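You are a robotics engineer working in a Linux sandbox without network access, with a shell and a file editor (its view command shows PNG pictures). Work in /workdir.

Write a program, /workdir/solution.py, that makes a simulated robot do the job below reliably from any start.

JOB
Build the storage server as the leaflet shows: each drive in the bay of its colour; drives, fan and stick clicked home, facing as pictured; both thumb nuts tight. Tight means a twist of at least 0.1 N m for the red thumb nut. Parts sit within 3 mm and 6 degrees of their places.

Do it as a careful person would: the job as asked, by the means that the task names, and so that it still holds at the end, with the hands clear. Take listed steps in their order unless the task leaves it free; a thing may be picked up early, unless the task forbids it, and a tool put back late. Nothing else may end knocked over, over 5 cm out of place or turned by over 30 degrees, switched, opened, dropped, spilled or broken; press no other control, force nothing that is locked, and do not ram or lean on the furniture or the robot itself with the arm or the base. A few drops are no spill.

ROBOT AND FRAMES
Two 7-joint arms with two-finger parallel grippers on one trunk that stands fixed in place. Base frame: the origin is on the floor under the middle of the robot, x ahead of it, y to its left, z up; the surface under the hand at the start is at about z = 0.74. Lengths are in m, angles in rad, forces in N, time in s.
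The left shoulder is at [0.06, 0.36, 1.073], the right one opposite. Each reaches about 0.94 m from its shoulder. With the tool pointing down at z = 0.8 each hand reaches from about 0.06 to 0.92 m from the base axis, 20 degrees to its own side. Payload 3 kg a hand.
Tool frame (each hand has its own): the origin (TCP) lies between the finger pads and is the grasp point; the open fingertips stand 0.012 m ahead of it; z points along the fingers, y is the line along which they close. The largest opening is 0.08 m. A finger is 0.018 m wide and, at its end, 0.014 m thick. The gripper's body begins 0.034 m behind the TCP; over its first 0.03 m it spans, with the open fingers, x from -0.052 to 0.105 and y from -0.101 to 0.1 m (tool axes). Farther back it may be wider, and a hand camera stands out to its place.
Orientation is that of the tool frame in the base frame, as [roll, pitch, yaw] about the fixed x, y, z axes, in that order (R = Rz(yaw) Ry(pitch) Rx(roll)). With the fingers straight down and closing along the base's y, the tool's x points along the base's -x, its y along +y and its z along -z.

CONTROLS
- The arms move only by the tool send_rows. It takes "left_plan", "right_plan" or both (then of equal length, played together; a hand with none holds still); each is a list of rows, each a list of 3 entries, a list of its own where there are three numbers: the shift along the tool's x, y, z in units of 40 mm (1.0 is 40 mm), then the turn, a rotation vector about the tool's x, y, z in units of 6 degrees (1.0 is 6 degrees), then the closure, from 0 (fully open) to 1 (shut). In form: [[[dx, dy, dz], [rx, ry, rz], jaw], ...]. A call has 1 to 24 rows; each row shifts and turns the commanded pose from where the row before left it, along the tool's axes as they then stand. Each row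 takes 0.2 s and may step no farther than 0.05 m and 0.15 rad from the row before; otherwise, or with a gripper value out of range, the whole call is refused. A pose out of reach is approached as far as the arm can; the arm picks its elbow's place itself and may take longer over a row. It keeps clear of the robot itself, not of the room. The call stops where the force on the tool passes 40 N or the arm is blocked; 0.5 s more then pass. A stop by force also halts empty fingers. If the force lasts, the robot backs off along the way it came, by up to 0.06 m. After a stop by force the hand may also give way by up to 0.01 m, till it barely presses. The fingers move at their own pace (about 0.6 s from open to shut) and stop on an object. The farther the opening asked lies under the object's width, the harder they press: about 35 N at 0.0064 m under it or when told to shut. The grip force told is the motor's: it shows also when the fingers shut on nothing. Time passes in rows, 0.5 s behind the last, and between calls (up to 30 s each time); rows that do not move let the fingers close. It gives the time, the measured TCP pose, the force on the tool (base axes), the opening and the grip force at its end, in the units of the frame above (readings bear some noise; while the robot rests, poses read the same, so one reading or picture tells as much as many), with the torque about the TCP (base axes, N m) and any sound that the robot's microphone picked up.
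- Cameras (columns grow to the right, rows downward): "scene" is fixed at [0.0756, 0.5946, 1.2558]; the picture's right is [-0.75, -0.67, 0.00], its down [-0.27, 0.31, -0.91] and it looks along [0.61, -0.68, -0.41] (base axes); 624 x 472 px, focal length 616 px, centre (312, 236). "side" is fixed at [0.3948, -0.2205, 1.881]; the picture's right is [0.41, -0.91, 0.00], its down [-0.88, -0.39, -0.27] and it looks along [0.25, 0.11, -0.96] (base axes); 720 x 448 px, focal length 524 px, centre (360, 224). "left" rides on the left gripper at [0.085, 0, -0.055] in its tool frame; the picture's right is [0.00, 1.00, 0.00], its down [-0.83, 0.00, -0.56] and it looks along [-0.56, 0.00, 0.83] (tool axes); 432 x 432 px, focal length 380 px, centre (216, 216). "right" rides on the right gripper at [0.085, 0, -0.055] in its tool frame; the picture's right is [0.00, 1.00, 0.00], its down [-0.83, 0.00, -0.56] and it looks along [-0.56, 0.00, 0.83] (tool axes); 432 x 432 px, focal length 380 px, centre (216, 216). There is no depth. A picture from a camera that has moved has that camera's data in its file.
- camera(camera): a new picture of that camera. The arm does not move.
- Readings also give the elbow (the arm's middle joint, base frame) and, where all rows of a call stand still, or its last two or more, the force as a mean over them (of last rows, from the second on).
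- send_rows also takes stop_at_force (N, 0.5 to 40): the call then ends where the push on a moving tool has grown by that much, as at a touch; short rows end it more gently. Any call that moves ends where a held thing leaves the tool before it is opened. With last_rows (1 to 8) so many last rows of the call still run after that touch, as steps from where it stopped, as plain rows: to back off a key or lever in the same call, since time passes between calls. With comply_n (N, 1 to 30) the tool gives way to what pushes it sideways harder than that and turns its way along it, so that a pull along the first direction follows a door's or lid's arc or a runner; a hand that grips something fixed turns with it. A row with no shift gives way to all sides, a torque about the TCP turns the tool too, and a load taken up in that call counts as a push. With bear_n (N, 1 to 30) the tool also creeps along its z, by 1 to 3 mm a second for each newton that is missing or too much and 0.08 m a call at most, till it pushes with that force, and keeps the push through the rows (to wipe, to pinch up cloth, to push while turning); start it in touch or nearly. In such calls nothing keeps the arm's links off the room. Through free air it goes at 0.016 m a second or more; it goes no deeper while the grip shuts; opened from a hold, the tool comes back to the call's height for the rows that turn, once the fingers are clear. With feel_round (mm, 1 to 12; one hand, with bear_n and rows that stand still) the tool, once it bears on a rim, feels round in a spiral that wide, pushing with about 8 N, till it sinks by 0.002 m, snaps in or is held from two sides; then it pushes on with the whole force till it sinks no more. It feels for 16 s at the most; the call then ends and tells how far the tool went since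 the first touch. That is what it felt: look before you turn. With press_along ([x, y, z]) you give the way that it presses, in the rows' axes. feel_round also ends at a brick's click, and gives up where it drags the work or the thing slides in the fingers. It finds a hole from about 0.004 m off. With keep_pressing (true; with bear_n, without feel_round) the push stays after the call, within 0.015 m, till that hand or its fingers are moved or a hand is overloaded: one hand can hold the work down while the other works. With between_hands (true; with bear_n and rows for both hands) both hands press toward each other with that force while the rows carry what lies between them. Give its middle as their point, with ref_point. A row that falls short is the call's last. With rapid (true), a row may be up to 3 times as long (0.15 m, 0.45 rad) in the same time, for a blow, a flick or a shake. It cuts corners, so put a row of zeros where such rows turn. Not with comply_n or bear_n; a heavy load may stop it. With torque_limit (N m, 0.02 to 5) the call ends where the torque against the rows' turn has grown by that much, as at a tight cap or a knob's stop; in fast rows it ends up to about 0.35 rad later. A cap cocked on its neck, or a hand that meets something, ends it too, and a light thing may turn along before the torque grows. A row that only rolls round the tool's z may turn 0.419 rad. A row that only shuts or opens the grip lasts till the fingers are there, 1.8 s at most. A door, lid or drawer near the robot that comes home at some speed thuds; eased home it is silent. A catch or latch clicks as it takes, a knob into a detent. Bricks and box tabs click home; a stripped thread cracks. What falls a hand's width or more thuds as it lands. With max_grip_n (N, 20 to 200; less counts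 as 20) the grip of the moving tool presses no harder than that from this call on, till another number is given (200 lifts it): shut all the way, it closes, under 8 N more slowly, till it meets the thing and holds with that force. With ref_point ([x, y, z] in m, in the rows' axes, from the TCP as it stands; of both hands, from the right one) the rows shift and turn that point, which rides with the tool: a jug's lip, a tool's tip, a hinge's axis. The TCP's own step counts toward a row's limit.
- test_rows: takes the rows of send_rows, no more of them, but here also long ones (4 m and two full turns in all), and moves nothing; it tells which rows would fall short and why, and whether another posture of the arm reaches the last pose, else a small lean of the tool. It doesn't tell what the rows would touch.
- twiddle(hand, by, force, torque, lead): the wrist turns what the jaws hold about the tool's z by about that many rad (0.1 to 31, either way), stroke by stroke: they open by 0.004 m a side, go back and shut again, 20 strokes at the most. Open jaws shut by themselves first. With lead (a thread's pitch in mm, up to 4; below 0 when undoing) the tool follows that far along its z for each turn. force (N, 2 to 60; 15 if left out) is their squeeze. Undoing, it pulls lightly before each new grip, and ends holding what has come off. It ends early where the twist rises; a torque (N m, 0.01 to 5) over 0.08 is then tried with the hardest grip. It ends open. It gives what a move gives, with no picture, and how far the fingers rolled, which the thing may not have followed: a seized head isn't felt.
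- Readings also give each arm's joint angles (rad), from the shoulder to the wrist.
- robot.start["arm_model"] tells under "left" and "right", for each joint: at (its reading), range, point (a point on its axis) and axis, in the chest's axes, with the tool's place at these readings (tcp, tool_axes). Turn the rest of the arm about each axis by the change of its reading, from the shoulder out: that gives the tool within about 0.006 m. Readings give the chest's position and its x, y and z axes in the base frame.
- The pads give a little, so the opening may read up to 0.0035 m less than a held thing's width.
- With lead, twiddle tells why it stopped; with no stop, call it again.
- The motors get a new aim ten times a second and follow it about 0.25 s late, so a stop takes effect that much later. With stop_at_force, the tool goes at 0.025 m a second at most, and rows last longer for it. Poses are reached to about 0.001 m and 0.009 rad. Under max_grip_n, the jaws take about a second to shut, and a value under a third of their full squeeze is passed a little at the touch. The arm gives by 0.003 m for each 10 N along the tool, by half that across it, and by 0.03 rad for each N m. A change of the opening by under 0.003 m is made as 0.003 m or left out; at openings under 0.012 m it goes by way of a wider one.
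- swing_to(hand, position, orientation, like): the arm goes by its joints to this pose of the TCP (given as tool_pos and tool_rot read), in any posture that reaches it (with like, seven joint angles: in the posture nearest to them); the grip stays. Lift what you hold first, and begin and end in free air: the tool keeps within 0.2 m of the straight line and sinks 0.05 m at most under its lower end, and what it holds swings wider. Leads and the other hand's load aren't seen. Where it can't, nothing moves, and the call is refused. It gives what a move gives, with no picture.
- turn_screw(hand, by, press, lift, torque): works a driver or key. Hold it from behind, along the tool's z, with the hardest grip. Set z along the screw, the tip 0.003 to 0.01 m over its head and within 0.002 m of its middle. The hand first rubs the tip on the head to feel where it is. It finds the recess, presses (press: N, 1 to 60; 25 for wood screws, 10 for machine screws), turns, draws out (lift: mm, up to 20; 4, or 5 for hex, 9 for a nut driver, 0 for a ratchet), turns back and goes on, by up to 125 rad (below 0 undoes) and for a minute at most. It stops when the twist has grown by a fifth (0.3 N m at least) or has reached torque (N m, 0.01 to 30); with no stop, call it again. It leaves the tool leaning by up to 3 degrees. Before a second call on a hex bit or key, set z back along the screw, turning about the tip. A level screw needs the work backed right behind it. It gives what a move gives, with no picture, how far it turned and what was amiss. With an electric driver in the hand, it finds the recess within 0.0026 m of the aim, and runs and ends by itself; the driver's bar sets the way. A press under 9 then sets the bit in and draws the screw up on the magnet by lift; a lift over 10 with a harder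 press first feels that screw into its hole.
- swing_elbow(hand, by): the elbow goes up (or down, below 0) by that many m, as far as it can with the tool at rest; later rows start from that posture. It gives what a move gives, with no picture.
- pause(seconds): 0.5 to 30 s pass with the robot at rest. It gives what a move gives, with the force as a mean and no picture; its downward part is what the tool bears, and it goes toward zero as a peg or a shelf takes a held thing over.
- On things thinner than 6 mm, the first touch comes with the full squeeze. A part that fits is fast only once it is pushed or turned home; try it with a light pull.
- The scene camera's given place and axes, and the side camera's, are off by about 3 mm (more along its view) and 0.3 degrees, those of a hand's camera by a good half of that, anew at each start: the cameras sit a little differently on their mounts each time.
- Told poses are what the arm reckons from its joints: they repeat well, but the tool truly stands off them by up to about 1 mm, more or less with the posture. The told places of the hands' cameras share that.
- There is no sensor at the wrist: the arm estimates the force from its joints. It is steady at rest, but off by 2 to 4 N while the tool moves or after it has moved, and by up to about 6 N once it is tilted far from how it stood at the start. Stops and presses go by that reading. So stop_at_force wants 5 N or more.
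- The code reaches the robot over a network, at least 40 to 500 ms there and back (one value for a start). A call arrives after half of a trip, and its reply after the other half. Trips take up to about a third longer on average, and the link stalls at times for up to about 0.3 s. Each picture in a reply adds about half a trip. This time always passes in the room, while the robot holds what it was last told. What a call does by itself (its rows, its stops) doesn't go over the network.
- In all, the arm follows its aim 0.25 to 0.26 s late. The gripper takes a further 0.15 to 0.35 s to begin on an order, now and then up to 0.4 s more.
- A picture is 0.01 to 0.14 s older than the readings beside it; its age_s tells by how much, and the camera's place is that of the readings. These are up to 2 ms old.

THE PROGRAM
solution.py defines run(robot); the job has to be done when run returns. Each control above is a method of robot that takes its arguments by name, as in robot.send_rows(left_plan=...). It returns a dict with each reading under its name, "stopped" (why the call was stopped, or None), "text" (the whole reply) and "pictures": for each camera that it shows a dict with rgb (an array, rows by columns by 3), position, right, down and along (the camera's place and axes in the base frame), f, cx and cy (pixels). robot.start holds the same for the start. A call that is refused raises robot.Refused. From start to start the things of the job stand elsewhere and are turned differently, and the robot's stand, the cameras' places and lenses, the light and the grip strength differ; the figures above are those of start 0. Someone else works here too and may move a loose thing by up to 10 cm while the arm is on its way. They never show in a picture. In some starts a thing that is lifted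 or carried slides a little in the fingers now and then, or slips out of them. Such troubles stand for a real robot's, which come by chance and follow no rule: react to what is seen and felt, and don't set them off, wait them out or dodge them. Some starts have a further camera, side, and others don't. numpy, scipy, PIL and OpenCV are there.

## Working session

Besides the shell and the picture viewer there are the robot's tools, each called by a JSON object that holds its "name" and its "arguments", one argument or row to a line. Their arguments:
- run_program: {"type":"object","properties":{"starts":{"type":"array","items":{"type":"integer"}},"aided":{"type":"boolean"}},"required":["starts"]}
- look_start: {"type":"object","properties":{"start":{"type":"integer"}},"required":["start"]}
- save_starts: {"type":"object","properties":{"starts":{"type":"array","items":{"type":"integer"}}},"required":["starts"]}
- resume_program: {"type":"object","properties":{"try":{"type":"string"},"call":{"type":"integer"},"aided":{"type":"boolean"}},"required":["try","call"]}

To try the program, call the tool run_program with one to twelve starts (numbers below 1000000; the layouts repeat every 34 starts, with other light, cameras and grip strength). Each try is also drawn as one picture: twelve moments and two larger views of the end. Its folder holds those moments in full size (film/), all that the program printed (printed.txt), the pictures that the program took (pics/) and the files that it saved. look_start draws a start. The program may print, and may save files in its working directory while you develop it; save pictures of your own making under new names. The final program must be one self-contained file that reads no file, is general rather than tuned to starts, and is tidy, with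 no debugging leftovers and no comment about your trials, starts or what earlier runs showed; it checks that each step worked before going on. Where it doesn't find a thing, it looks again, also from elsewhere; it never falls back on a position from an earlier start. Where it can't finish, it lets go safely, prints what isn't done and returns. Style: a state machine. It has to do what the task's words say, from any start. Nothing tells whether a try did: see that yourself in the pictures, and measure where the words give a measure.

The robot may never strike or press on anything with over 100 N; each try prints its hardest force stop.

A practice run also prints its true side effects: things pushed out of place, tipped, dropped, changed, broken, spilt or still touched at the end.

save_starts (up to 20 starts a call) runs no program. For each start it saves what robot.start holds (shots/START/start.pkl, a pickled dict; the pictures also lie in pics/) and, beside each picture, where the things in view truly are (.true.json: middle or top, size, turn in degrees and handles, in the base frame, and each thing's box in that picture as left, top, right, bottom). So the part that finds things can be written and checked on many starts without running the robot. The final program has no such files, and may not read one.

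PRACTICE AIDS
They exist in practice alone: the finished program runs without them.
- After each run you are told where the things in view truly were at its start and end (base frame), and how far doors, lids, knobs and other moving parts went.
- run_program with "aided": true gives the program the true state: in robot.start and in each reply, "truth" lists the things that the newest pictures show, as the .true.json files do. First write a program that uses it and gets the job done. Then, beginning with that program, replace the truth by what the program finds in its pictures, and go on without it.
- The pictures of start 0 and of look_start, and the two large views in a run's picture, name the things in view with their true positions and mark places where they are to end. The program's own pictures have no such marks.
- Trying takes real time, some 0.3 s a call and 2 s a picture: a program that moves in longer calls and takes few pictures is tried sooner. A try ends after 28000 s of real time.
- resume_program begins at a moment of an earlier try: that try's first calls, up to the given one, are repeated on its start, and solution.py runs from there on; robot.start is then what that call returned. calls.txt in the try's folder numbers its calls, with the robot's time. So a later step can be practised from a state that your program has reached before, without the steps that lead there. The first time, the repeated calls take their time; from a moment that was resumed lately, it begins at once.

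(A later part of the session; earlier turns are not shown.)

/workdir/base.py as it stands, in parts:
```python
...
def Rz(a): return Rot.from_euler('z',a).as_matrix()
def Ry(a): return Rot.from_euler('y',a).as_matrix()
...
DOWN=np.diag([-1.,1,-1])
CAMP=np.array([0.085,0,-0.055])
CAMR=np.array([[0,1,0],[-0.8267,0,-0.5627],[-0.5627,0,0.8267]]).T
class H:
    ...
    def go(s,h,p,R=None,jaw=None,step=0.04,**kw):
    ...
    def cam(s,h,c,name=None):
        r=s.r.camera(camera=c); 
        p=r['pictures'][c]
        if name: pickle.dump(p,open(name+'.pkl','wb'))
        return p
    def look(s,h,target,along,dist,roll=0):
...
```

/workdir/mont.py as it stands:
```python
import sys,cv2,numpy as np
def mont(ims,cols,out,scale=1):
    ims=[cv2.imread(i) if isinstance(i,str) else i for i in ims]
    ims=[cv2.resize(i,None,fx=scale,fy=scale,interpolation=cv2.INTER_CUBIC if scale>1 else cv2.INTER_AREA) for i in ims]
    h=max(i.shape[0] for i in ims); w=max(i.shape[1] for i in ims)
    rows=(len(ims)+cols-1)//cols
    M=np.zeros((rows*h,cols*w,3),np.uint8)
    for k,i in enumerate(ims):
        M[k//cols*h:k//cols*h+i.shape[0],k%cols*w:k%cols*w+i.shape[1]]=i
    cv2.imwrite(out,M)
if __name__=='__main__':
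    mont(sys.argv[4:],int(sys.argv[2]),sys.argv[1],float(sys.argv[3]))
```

{"name": "run_program", "arguments": {
  "starts": [11],
  "aided": true
}}

```text
start 11: the program ran to its end; ended at 24 s after 23 calls; force stops 0; side effects: none; picture: runs/004_start11/film.png
truly, at the start (base frame, m): server chassis middle [0.733, -0.015, 0.812], turned -90.0 degrees; dust filter middle [0.725, 0.245, 0.792], turned -90.0 degrees; clear side panel middle [0.586, -0.32, 0.795], turned -90.0 degrees; clear side panel middle [0.634, -0.32, 0.795], turned -90.0 degrees; server lid middle [0.842, -0.426, 0.754], turned -179.0 degrees; red taped drive middle [0.61, 0.211, 0.794], turned -90.0 degrees; yellow taped drive middle [0.61, 0.305, 0.794], turned -90.0 degrees; green taped drive middle [0.61, 0.164, 0.794], turned -90.0 degrees; blue taped drive middle [0.61, 0.258, 0.794], turned -90.0 degrees; server fan middle [0.803, 0.354, 0.755], turned 42.0 degrees; red thumb nut middle [0.575, 0.111, 0.747], turned 55.0 degrees; red thumb nut middle [0.569, -0.114, 0.747], turned -176.0 degrees; purple boot stick middle [0.71, 0.305, 0.765], turned -90.0 degrees; leaflet middle [0.959, 0.02, 0.873], turned -91.0 degrees
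truly, at the end (base frame, m): server chassis middle [0.733, -0.015, 0.812], turned -90.0 degrees; dust filter middle [0.725, 0.245, 0.792], turned -90.0 degrees; clear side panel middle [0.586, -0.32, 0.795], turned -90.0 degrees; clear side panel middle [0.634, -0.32, 0.795], turned -90.0 degrees; server lid middle [0.842, -0.426, 0.754], turned -179.0 degrees; red taped drive middle [0.61, 0.211, 0.794], turned -90.0 degrees; yellow taped drive middle [0.61, 0.305, 0.794], turned -90.0 degrees; green taped drive middle [0.61, 0.164, 0.794], turned -90.0 degrees; blue taped drive middle [0.61, 0.258, 0.794], turned -90.0 degrees; server fan middle [0.803, 0.354, 0.755], turned 42.0 degrees; red thumb nut middle [0.575, 0.111, 0.747], turned 55.0 degrees; red thumb nut middle [0.569, -0.114, 0.747], turned -176.0 degrees; purple boot stick middle [0.71, 0.305, 0.765], turned -90.0 degrees; leaflet middle [0.959, 0.02, 0.873], turned -91.0 degrees
truly, parts that move: shipping carton right flap turns from 0 (shut) to 200 (open) degrees: 150 at the start, 150 to 150 on the way, 150 at the end
right go [ 0.55 -0.4   1.05] err [-1.  -0.4 -0.3] [ 0.09 -0.11  0.15] F [0.5, 0.9, 1.7] t 1.9
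t: 1.9
left_tool_pos: [0.5943, 0.3227, 1.0296]
left_tool_rot: [3.141, 0.0, 3.141]
left_force: [-0.1, 0.9, 0.2]
left_moment: [-0.04, -0.01, 0.05]
left_finger_gap: 0.08
left_finger_force: 0.0
left_joint angles: [0.075, 0.009, -0.005, 2.169, 0.0, 0.963, 0.07]
left_elbow: [0.145, 0.3539, 1.3879]
right_tool_pos: [0.549, -0.4004, 1.0497]
right_tool_rot: [3.14, 0.002, -3.139]
right_force: [0.5, 0.9, 1.7]
right_moment: [-0.12, 0.1, -0.12]
right_finger_gap: 0.08
right_finger_force: 0.0
right_joint angles: [-0.019, -0.145, -0.063, 2.295, -0.009, 0.991, -0.079]
right_elbow: [0.0961, -0.3659, 1.3983]
right joints allow a turn about the tool's z of: [2.094, -3.665]
chest position: [-0.0, 0.0001, 1.0729]
chest axes: [[1.0, 0.0, 0.0], [0.0, 1.0, -0.0002], [0.0, 0.0002, 1.0]]
dict_keys(['stopped', 'text', 't', 'left_tool_pos', 'left_tool_rot', 'left_force', 'left_moment', 'left_finger_gap', 'left_finger_force', 'left_joint angles', 'left_elbow', 'right_tool_pos', 'right_tool_rot', 'right_force', 'right_moment', 'right_finger_gap', 'right_finger_force', 'right_joint angles', 'right_elbow', "right joints allow a turn about the tool's z of", 'chest position', 'chest axes', 'truth', 'pictures']) dict_keys([])
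left go [0.7042 0.02   1.0918] err [0.7 0.5 0. ] [ 0.09  0.04 -0.17] F [-0.9, 0.8, -0.4] t 5.2
left go [0.9579 0.175  1.0188] err [-64.5 -37.8  18.6] [-0.09 -0.24 -0.07] F [-1.8, 1.7, 0.6] t 9.0
left go [0.9579 0.072  1.0188] err [-64.4  65.1  18.1] [-0.08 -0.24  0.06] F [-1.9, 2.4, 0.7] t 10.4
left go [ 0.9579 -0.032   1.0188] err [-65.2 167.9  17.8] [-0.19 -0.25  0.02] F [-1.3, 2.3, 0.8] t 11.8
left go [ 0.9579 -0.135   1.0188] err [-65.7 268.9  17.9] [-0.08 -0.24  0.06] F [-1.4, 2.1, 0.8] t 13.3
left go [ 0.9095 -0.135   0.9491] err [-17.9 265.4  86. ] [-0.08 -0.24  0.06] F [-2.1, 2.5, 0.9] t 14.8
left go [ 0.9095 -0.032   0.9491] err [-18.7 158.6  83.7] [-0.08 -0.24  0.06] F [-1.5, 2.3, 0.1] t 16.3
left go [0.9095 0.072  0.9491] err [-17.9  48.8  74. ] [-0.19 -0.47  0.02] F [0.0, 2.3, 0.4] t 17.9
left go [0.9095 0.175  0.9491] err [-1.2  0.  -0.1] [-0.09 -0.07  0.06] F [-0.9, 1.6, 0.0] t 19.9
left go [0.8541 0.12   0.9242] err [35.  36.1 15.6] [  0.04 -11.98   0.1 ] F [-1.6, 2.9, 0.7] t 21.7
left go [ 0.8541 -0.08    0.9242] err [ 33.  233.4  15.5] [  0.04 -12.1    0.1 ] F [-1.9, 3.1, -0.2] t 23.2
```

```bash
cd /workdir; ls runs/004_start11 runs/004_start11/pics; cat runs/004_start11/calls.txt | cut -c1-200 | head; python3 mont.py tmp/a.png 2 2 runs/004_start11/pics/{003,019}_left.png
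```

```text
runs/004_start11:
all.pkl
calls.txt
film
film.png
l00.pkl
l01.pkl
l02.pkl
l03.pkl
l10.pkl
l11.pkl
l12.pkl
l13.pkl
l20.pkl
l21.pkl
pics
printed.txt
solution.py

runs/004_start11/pics:
000_left.json
000_left.png
000_right.json
000_right.png
000_scene.json
000_scene.png
000_side.json
000_side.png
004_left.json
004_left.png
006_left.json
006_left.png
009_left.json
009_left.png
011_left.json
011_left.png
013_left.json
013_left.png
015_left.json
015_left.png
018_left.json
018_left.png
020_left.json
020_left.png
022_left.json
022_left.png
025_left.json
025_left.png
027_left.json
027_left.png
1 1.9 s send_rows
2 5.2 s send_rows
3 5.6 s camera
4 9.0 s send_rows
5 9.2 s camera
6 10.4 s send_rows
7 10.7 s camera
8 11.8 s send_rows
9 12.1 s camera
10 13.3 s send_rows[ WARN:0@0.005] global loadsave.cpp:275 findDecoder imread_('runs/004_start11/pics/003_left.png'): can't open/read file: check file path/integrity
[ WARN:0@0.005] global loadsave.cpp:275 findDecoder imread_('runs/004_start11/pics/019_left.png'): can't open/read file: check file path/integrity
Traceback (most recent call last):
  File "/workdir/mont.py", line 12, in <module>
    mont(sys.argv[4:],int(sys.argv[2]),sys.argv[1],float(sys.argv[3]))
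    ~~~~^^^^^^^^^^^^^^^^^^^^^^^^^^^^^^^^^^^^^^^^^^^^^^^^^^^^^^^^^^^^^^
  File "/workdir/mont.py", line 4, in mont
    ims=[cv2.resize(i,None,fx=scale,fy=scale,interpolation=cv2.INTER_CUBIC if scale>1 else cv2.INTER_AREA) for i in ims]
         ~~~~~~~~~~^^^^^^^^^^^^^^^^^^^^^^^^^^^^^^^^^^^^^^^^^^^^^^^^^^^^^^^^^^^^^^^^^^^^^^^^^^^^^^^^^^^^^^^
cv2.error: OpenCV(4.12.0) /io/opencv/modules/imgproc/src/resize.cpp:4208: error: (-215:Assertion failed) !ssize.empty() in function 'resize'
```

View /workdir/runs/004_start11/film.png

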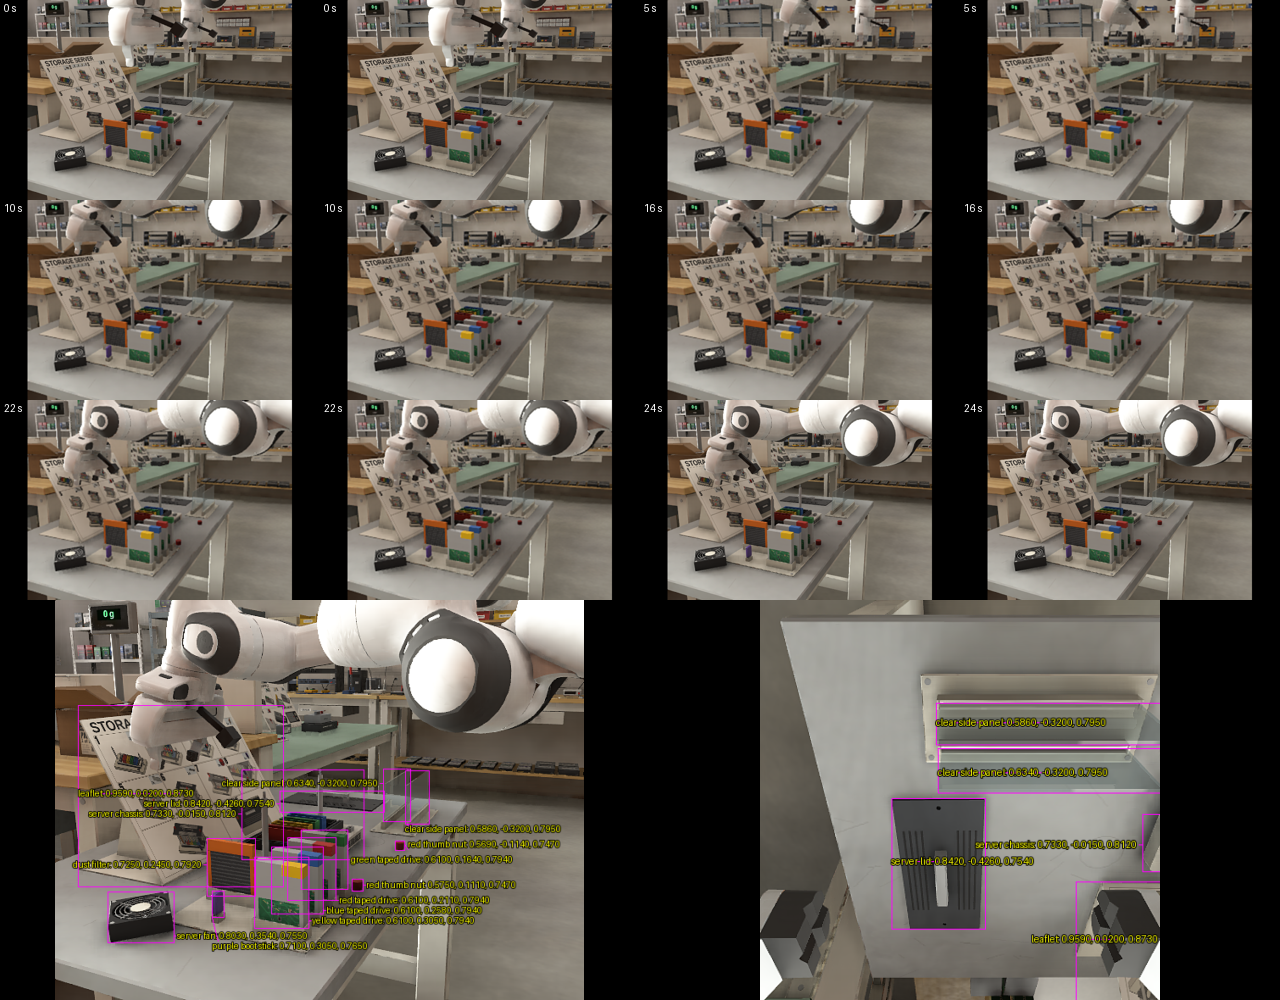

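```bash
cd /workdir; cat > ex1.py <<'E'
def run(robot):
    h=H(robot)
    al=np.array([0.82,0,-0.57])
    up=np.array([0.57,0,0.82])
    c=np.array([0.95,0.02,0.873])
    for arm,ys,home in (('left',(0.155,0.052),[0.5,0.45,1.1]),('right',(-0.155,-0.052),[0.5,-0.45,1.1])):
        other='right' if arm=='left' else 'left'
        h.go(other,[0.5,-home[1],1.1])
        p,R=h.look(arm,c+[0,ys[0]*0.6,0],al,0.36,np.pi)
        h.last=robot.swing_to(hand=arm,position=p.tolist(),orientation=Rot.from_matrix(R).as_euler('xyz').tolist())
        print(h.last['text'])
        h.cam(arm,arm,arm+'all')
        for j,v in enumerate((0.085,0.0)):
            for i,y in enumerate(ys if j==0 else ys[::-1]):
                p,R=h.look(arm,c+up*v+[0,y,0],al,0.15,np.pi)
                h.go(arm,p,R); h.cam(arm,arm,f'{arm}{j}{i}')
        p,R=h.look(arm,c+up*-0.08+[0,ys[0]*0.65,0],[0.55,0,-0.83],0.2,np.pi)
        h.go(arm,p+[0,0,0.05],R); h.go(arm,p,R); h.cam(arm,arm,f'{arm}2')
        h.go(arm,p+[-0.1,0,0.2],R)
        h.go(arm,home)
E
cat base.py ex1.py > solution.py
```

```text
(no output)
```

{"name": "run_program", "arguments": {
  "starts": [11]
}}

```text
start 11: the program ran to its end; ended at 50 s after 32 calls; force stops 2, the hardest at 47 N; side effects: none; picture: runs/005_start11/film.png
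truly, at the start (base frame, m): server chassis middle [0.733, -0.015, 0.812], turned -90.0 degrees; dust filter middle [0.725, 0.245, 0.792], turned -90.0 degrees; clear side panel middle [0.586, -0.32, 0.795], turned -90.0 degrees; clear side panel middle [0.634, -0.32, 0.795], turned -90.0 degrees; server lid middle [0.842, -0.426, 0.754], turned -179.0 degrees; red taped drive middle [0.61, 0.211, 0.794], turned -90.0 degrees; yellow taped drive middle [0.61, 0.305, 0.794], turned -90.0 degrees; green taped drive middle [0.61, 0.164, 0.794], turned -90.0 degrees; blue taped drive middle [0.61, 0.258, 0.794], turned -90.0 degrees; server fan middle [0.803, 0.354, 0.755], turned 42.0 degrees; red thumb nut middle [0.575, 0.111, 0.747], turned 55.0 degrees; red thumb nut middle [0.569, -0.114, 0.747], turned -176.0 degrees; purple boot stick middle [0.71, 0.305, 0.765], turned -90.0 degrees; leaflet middle [0.959, 0.02, 0.873], turned -91.0 degrees
truly, at the end (base frame, m): server chassis middle [0.767, -0.008, 0.812], turned -97.0 degrees; dust filter middle [0.725, 0.245, 0.792], turned -90.0 degrees; clear side panel middle [0.586, -0.32, 0.795], turned -90.0 degrees; clear side panel middle [0.634, -0.32, 0.795], turned -90.0 degrees; server lid middle [0.842, -0.426, 0.754], turned -179.0 degrees; red taped drive middle [0.61, 0.211, 0.794], turned -90.0 degrees; yellow taped drive middle [0.61, 0.305, 0.794], turned -90.0 degrees; green taped drive middle [0.61, 0.164, 0.794], turned -90.0 degrees; blue taped drive middle [0.61, 0.258, 0.794], turned -90.0 degrees; server fan middle [0.803, 0.354, 0.755], turned 42.0 degrees; red thumb nut middle [0.575, 0.111, 0.747], turned 55.0 degrees; red thumb nut middle [0.569, -0.114, 0.747], turned -176.0 degrees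; purple boot stick middle [0.71, 0.305, 0.765], turned -90.0 degrees
truly, parts that move: shipping carton right flap turns from 0 (shut) to 200 (open) degrees: 150 at the start, 150 to 150 on the way, 150 at the end; shipping carton front flap turns from 0 (shut) to 200 (open) degrees: 150 at the start, 150 to 150 on the way, 150 at the end
s blocked; the commanded pose is now the measured one
left go [0.881  0.175  0.8731] err [ 16.9 -80.2  42.1] [-1.07 -0.97 -1.23] F [0.5, 3.7, 0.9] t 16.0
left go [0.8127 0.1208 0.9246] err [ 0.5 -1.3 -0.5] [-0.08 -0.12 -0.02] F [0.9, 3.3, 1.5] t 18.8
left go [0.8127 0.1208 0.8746] err [ 0.2 -0.1  0.1] [-0.08 -0.01  0.1 ] F [0.5, 2.0, 2.1] t 20.1
left go [0.7127 0.1208 1.0746] err [-1.1 -0.3  0.3] [-0.01  0.05 -0.14] F [-0.8, 2.0, 1.0] t 22.7
left go [0.5  0.45 1.1 ] err [ 0.3 -0.2  1.2] [ 0.04 -0.06  0.11] F [2.0, 2.8, 1.3] t 26.2
left go [0.5  0.45 1.1 ] err [0.4 0.  0.1] [0. 0. 0.] F [1.4, 2.3, 1.6] t 27.2
t: 31.4
left_tool_pos: [0.5005, 0.4502, 1.1]
left_tool_rot: [-3.14, -1.182, -0.002]
left_force: [1.8, 2.8, 1.8]
left_moment: [-0.16, 0.11, 0.05]
left_finger_gap: 0.08
left_finger_force: 0.0
left_joint angles: [0.679, -0.846, -1.087, 2.649, -2.59, 0.188, -1.292]
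left_elbow: [-0.0592, 0.55, 1.3109]
right_tool_pos: [0.7087, -0.0726, 0.9925]
right_tool_rot: [2.845, -1.56, 0.295]
right_force: [2.5, -3.0, 0.5]
right_moment: [-0.15, 0.03, 0.19]
right_finger_gap: 0.08
right_finger_force: 0.1
right_joint angles: [0.934, 0.476, -0.44, 2.018, -2.44, 0.89, -0.258]
right_elbow: [0.2141, -0.2111, 1.3202]
chest position: [0.0002, -0.0, 1.0729]
chest axes: [[1.0, 0.0, -0.0002], [0.0, 1.0, -0.0001], [0.0002, 0.0001, 1.0]]
stops so far: 2
right go [ 0.9294 -0.135   0.9428] err [-0.5  0.4  1.2] [-0.   -0.06  0.14] F [2.1, -2.8, 1.1] t 33.9
right go [ 0.9294 -0.032   0.9428] err [-0.   0.  -0.3] [-0.08  0.05 -0.03] F [2.0, -3.8, -0.9] t 35.9
stopped stopped in row 3 (right hand): the force on the tool passed its limit at 47 N (the readings are from after the stop); the commanded pose is now the measured one
right go [ 0.881  -0.032   0.8731] err [11.8  2.4 27.2] [-1.41  1.37  1.29] F [1.9, -1.5, 0.0] t 38.0
stopped stopped in row 3 (right hand): the force on the tool passed its limit at 46 N (the readings are from after the stop); the commanded pose is now the measured one
right go [ 0.881  -0.135   0.8731] err [ 2.4 22.  33.2] [ 0.64  2.8  -2.26] F [-7.5, 0.7, 11.3] t 41.0
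right go [ 0.8127 -0.0808  0.9246] err [-0.3 -3.2 -4.1] [-0.52 -1.17  0.93] F [2.1, -2.0, 1.0] t 42.8
right go [ 0.8127 -0.0808  0.8746] err [ 1.4 -0.4  8. ] [-0.66  0.78  0.04] F [5.1, -1.2, 16.9] t 44.0
right go [ 0.7127 -0.0808  1.0746] err [-3.2 -2.6 -9.7] [ 0.68 -0.25 -0.04] F [2.5, -1.4, -1.5] t 46.5
right go [ 0.5  -0.45  1.1 ] err [-0.2 -0.6 -1. ] [ 0.01 -0.23  0.17] F [2.4, -2.5, -0.7] t 49.5
```

```bash
cd /workdir; cat > pk.py <<'E'
import sys,pickle,cv2
from mont import mont
ims=[]
for f in sys.argv[4:]:
    rot=f.endswith('!')
    im=pickle.load(open(f.rstrip('!'),'rb'))['rgb'][:,:,::-1]
    ims.append(im[::-1,::-1] if rot else im)
mont(ims,int(sys.argv[2]),sys.argv[1],float(sys.argv[3]))
E
R=runs/005_start11; python3 pk.py tmp/a.png 2 2 $R/leftall.pkl $R/rightall.pkl $R/left2.pkl $R/right2.pkl;  python3 pk.py tmp/b.png 2 2 $R/left00.pkl $R/left01.pkl $R/right01.pkl $R/right00.pkl; python3 pk.py tmp/c.png 2 2 $R/left11.pkl $R/left10.pkl $R/right10.pkl $R/right11.pkl
```

```text
(no output)
```

View /workdir/tmp/a.png

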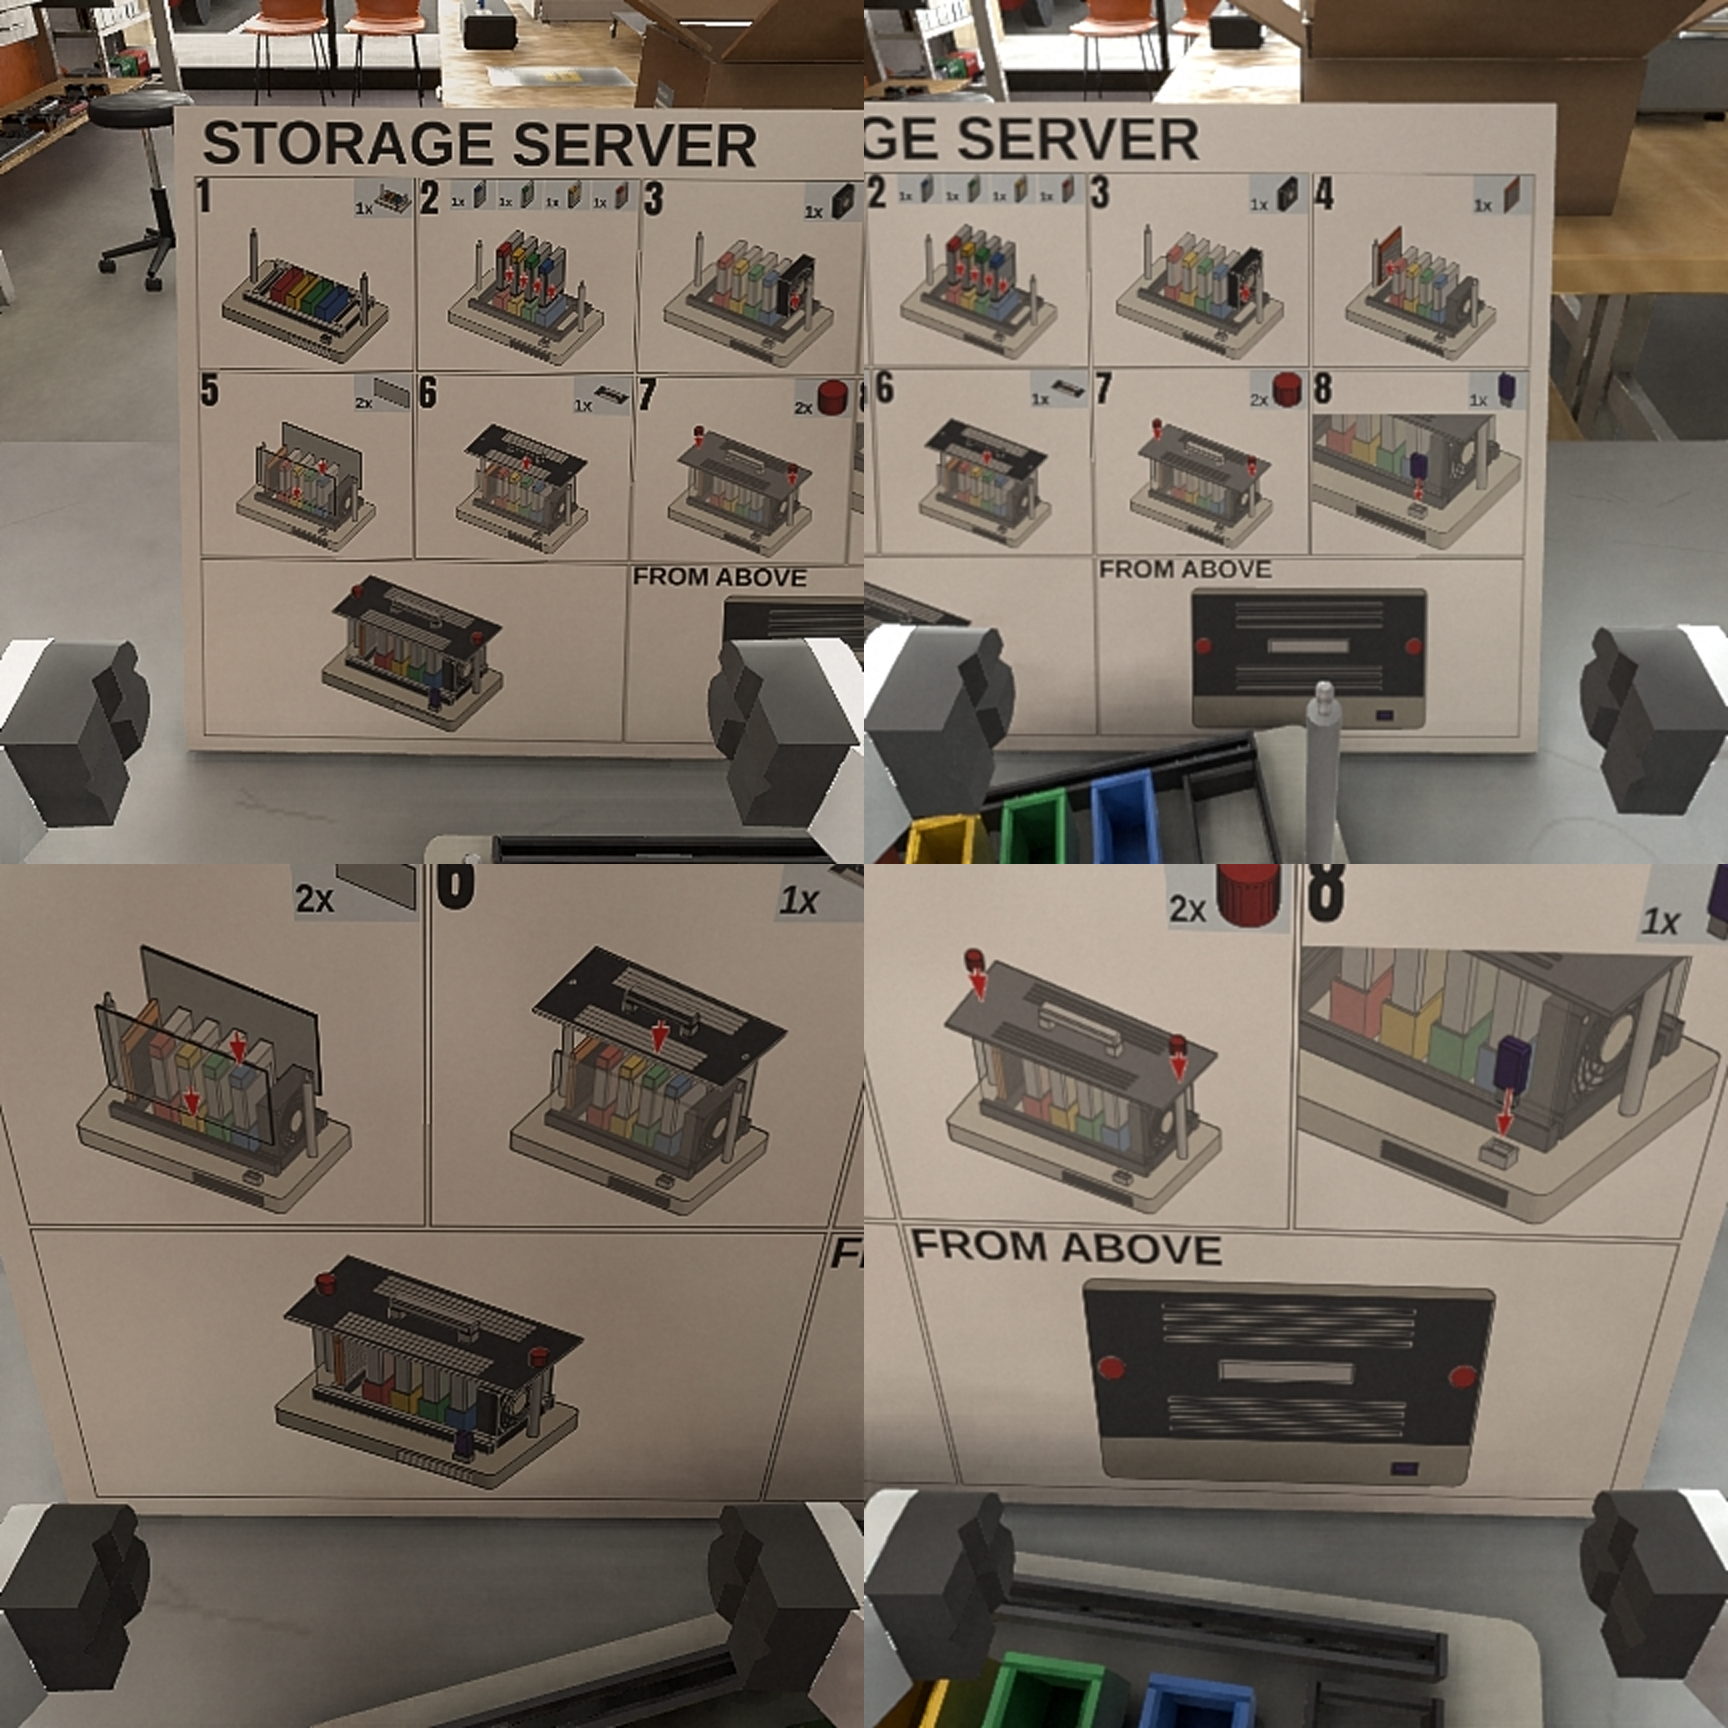

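View /workdir/tmp/b.png

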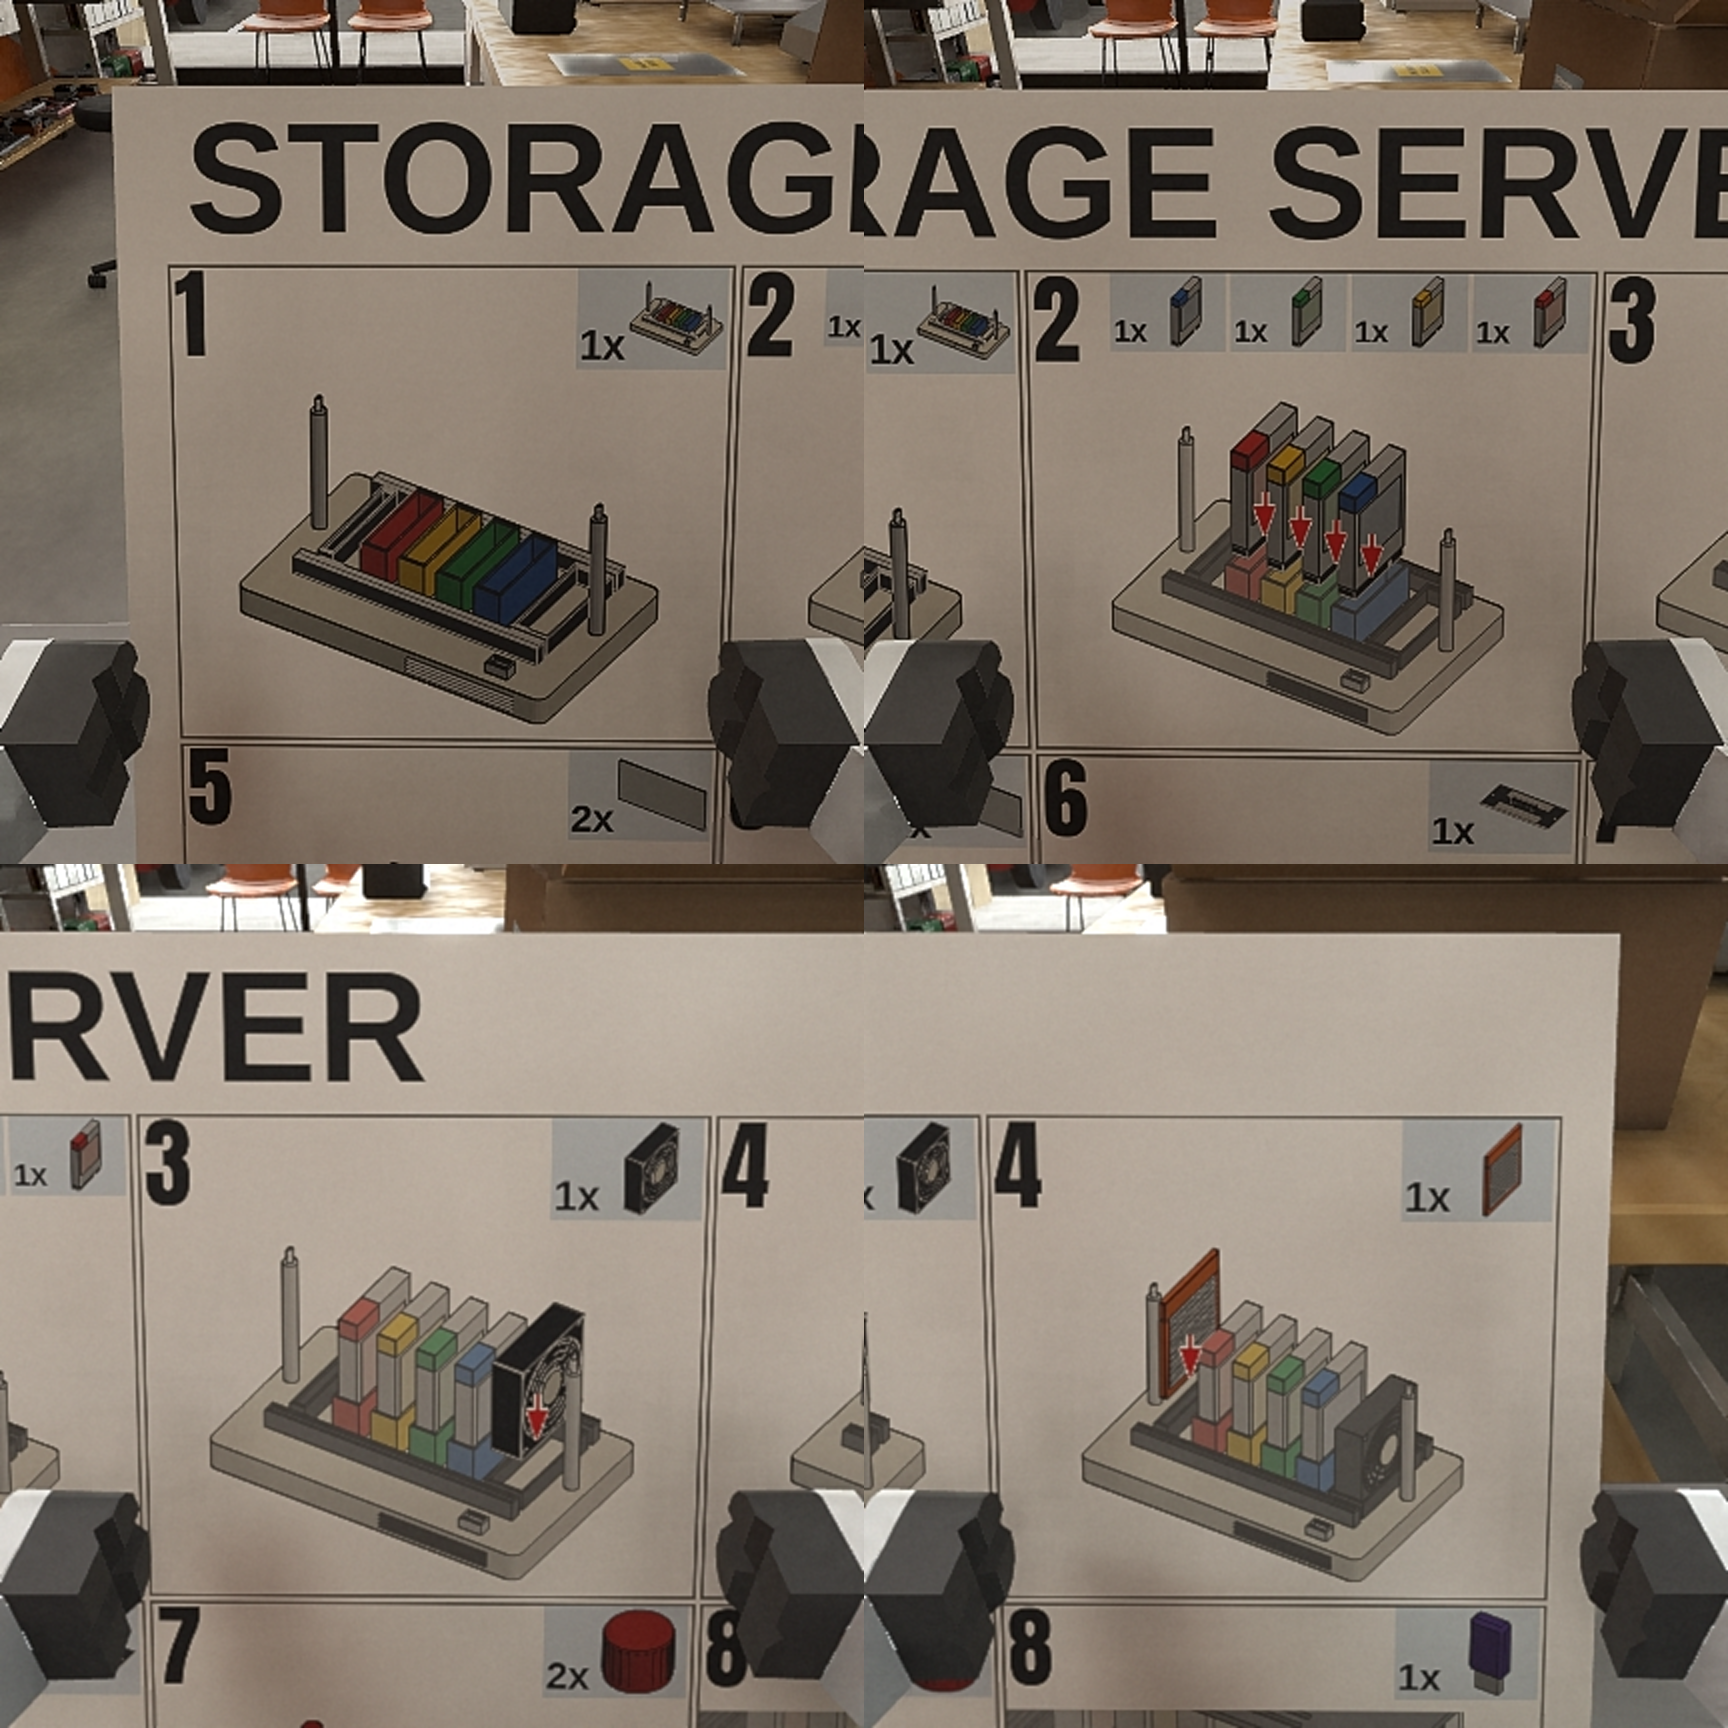

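View /workdir/tmp/c.png

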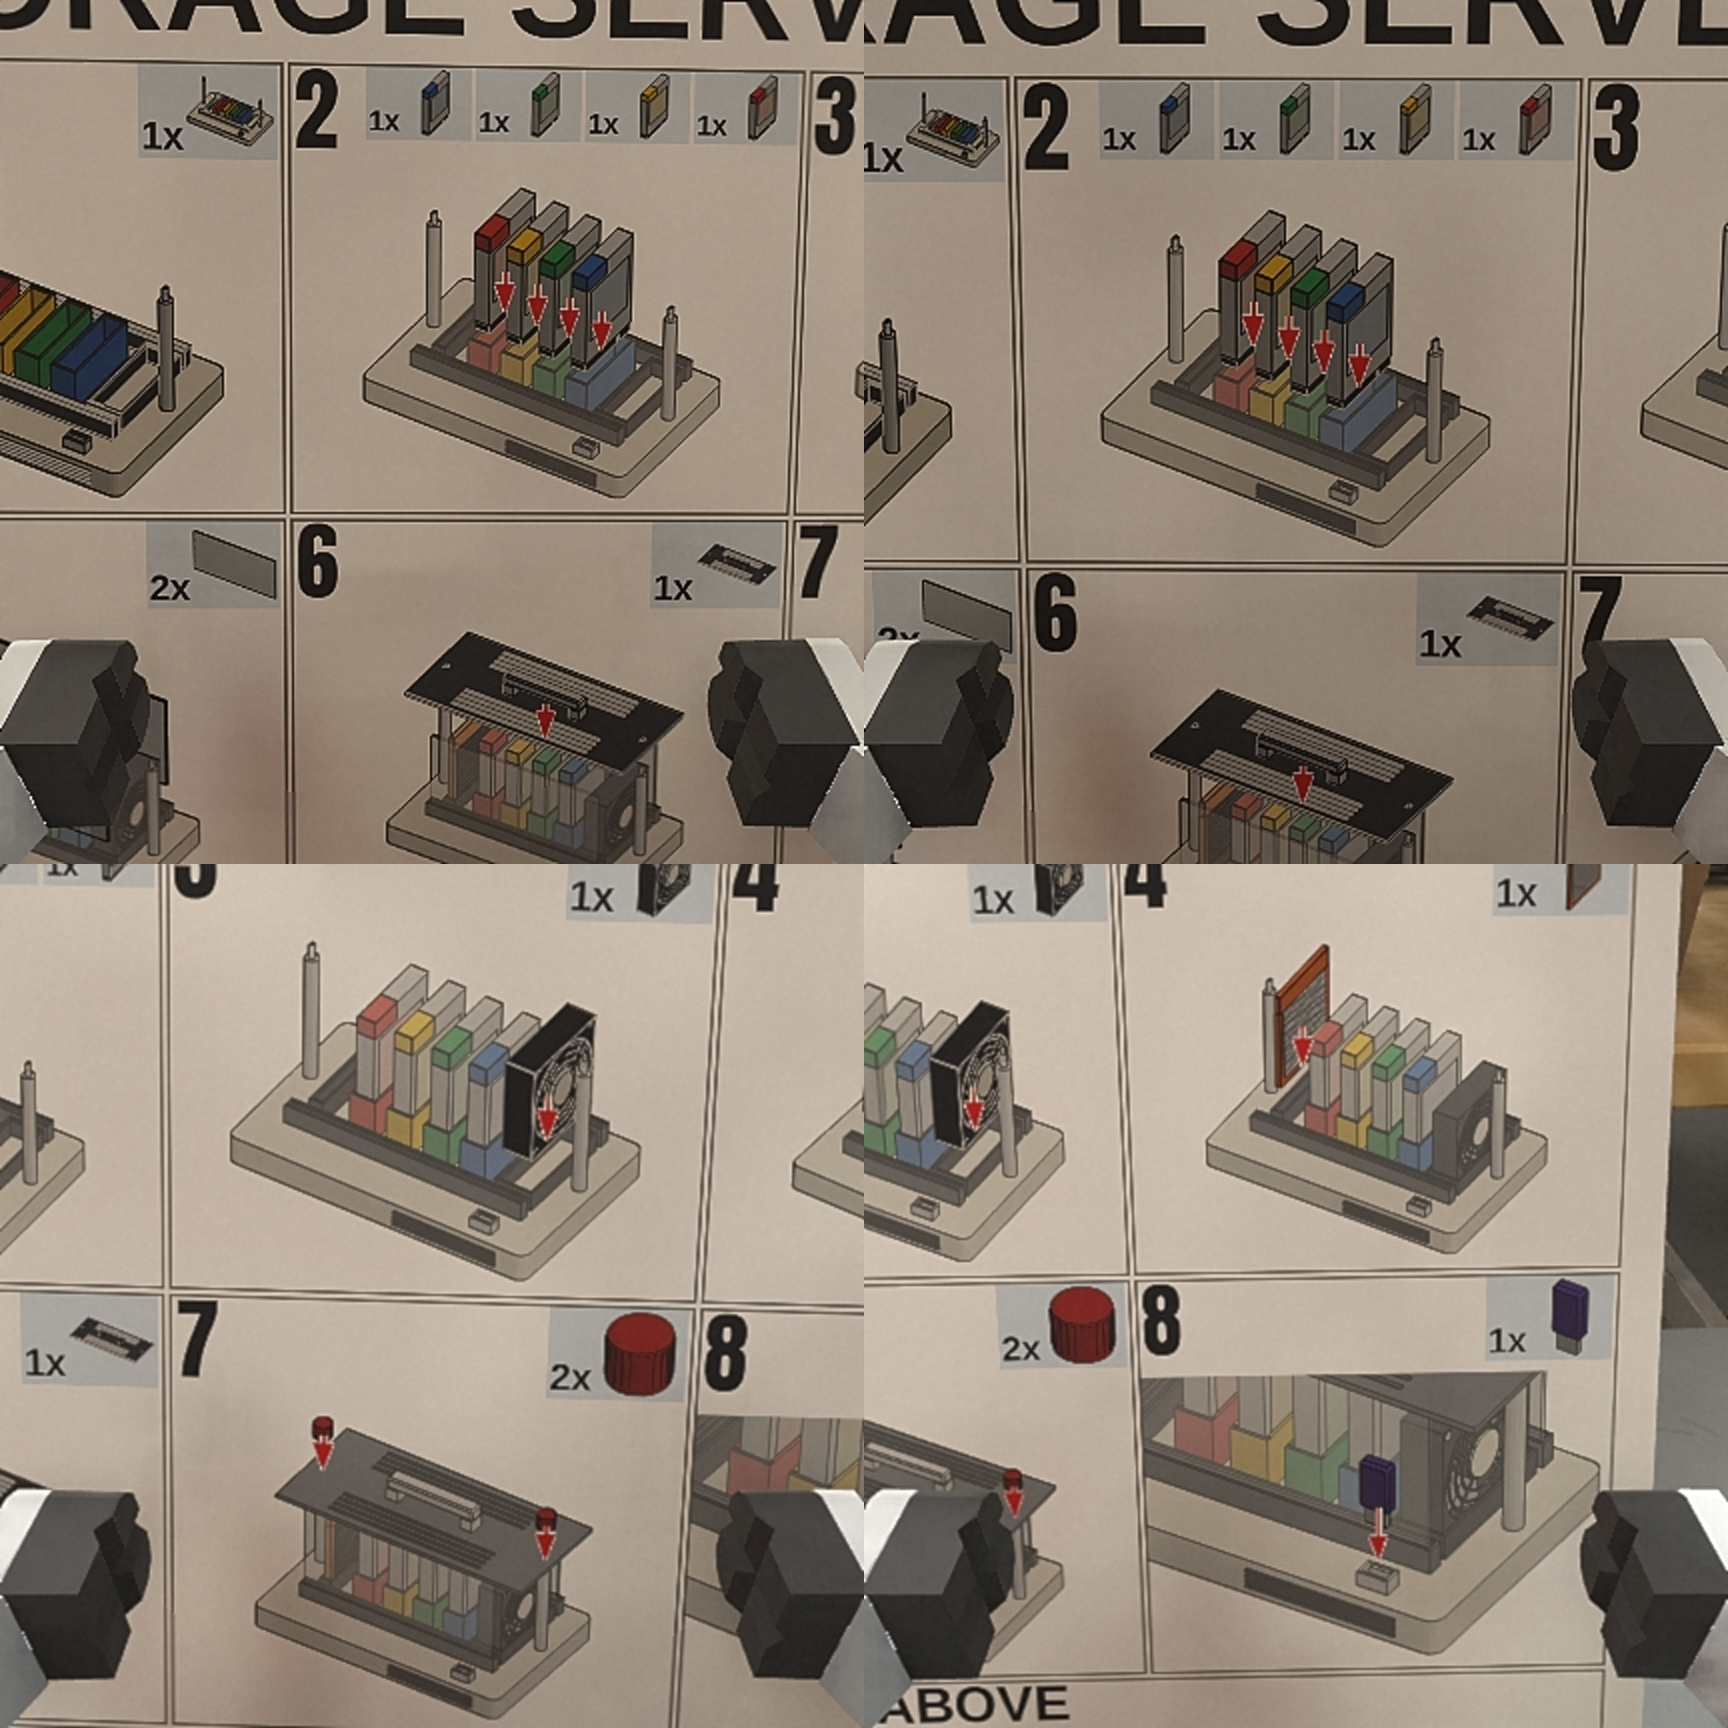

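```bash
cd /workdir; cat > ex2.py <<'E'
def swing(h,arm,p,R,like=None):
    kw={'like':like} if like is not None else {}
    try:
        h.last=h.r.swing_to(hand=arm,position=np.array(p).tolist(),orientation=Rot.from_matrix(R).as_euler('xyz').tolist(),**kw)
        print(arm,'swing',h.last['stopped'],h.last[arm+'_joint angles'])
    except h.r.Refused as e: print('refused',e)
def view(h,arm,name,target,az,el,dist):
    # camera looks along azimuth az, el below horizon, upright picture
    a=np.radians(az); e=np.radians(el)
    along=np.array([np.cos(a)*np.cos(e),np.sin(a)*np.cos(e),-np.sin(e)])
    right=np.array([np.sin(a),-np.cos(a),0]); down=np.cross(along,right)
    R=np.array([right,down,along]).T@CAMR.T
    p=np.array(target)-along*dist-R@CAMP
    h.go(arm,p,R); h.cam(arm,arm,name)
def run(robot):
    h=H(robot)
    h.go('right',[0.45,-0.4,1.1])
    h.go('left',[0.55,0.25,1.1])
    swing(h,'left',[0.6,0.2,1.1],Ry(-0.5)@Rz(np.pi)@DOWN,[0.2,0.1,0,2,0,0.6,-2.9])
    c=np.array([0.684,0.045,0.77])
    view(h,'left','c_top',c,0,90,0.32)
    view(h,'left','c_top1',c+[0,0.07,0],0,90,0.23)
    view(h,'left','c_top2',c+[0,0.0,0],0,90,0.2)
    view(h,'left','c_top3',c+[0,-0.07,0],0,90,0.23)
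    view(h,'left','c_ob',c,0,65,0.32)
    view(h,'left','c_ob2',c+[0,0,0.03],-50,65,0.32)
    view(h,'left','c_back',c+[0,0,0.0],0,115,0.30)
    r=np.array([0.66,0.285,0.77])
    view(h,'left','r_top',r,0,90,0.32)
    view(h,'left','r_top1',r+[-0.05,0,0],0,90,0.26)
    view(h,'left','r_top2',r+[0.06,0,0],0,90,0.24)
    view(h,'left','r_ob',r,0,65,0.32)
    view(h,'left','r_ob2',r,-50,65,0.32)
    view(h,'left','fan',[0.788,0.384,0.76],0,90,0.2)
    h.go('left',[0.5,0.4,1.1])
    swing(h,'right',[0.55,-0.25,1.1],Ry(-0.5)@Rz(np.pi)@DOWN,[0.2,0.1,0,2,0,0.6,-2.9])
    view(h,'right','p_top',[0.61,-0.27,0.76],0,90,0.3)
    view(h,'right','p_ob',[0.61,-0.27,0.78],0,65,0.3)
    view(h,'right','p_ob2',[0.61,-0.27,0.78],60,65,0.3)
    view(h,'right','l_top',[0.805,-0.32,0.75],0,90,0.3)
    view(h,'right','l_ob',[0.805,-0.32,0.75],50,60,0.27)
    view(h,'right','l_top2',[0.72,-0.28,0.75],0,90,0.2)
    view(h,'right','nut',[0.668,-0.121,0.75],0,90,0.24)
    view(h,'right','c_r',c+[0,0,0.03],70,65,0.32)
    view(h,'right','post',c+[0.013,-0.117,0.1],30,65,0.17)
    view(h,'right','usb',c+[-0.06,-0.07,0.0],20,90,0.17)
E
cat base.py ex2.py > solution.py
```

```text
(no output)
```

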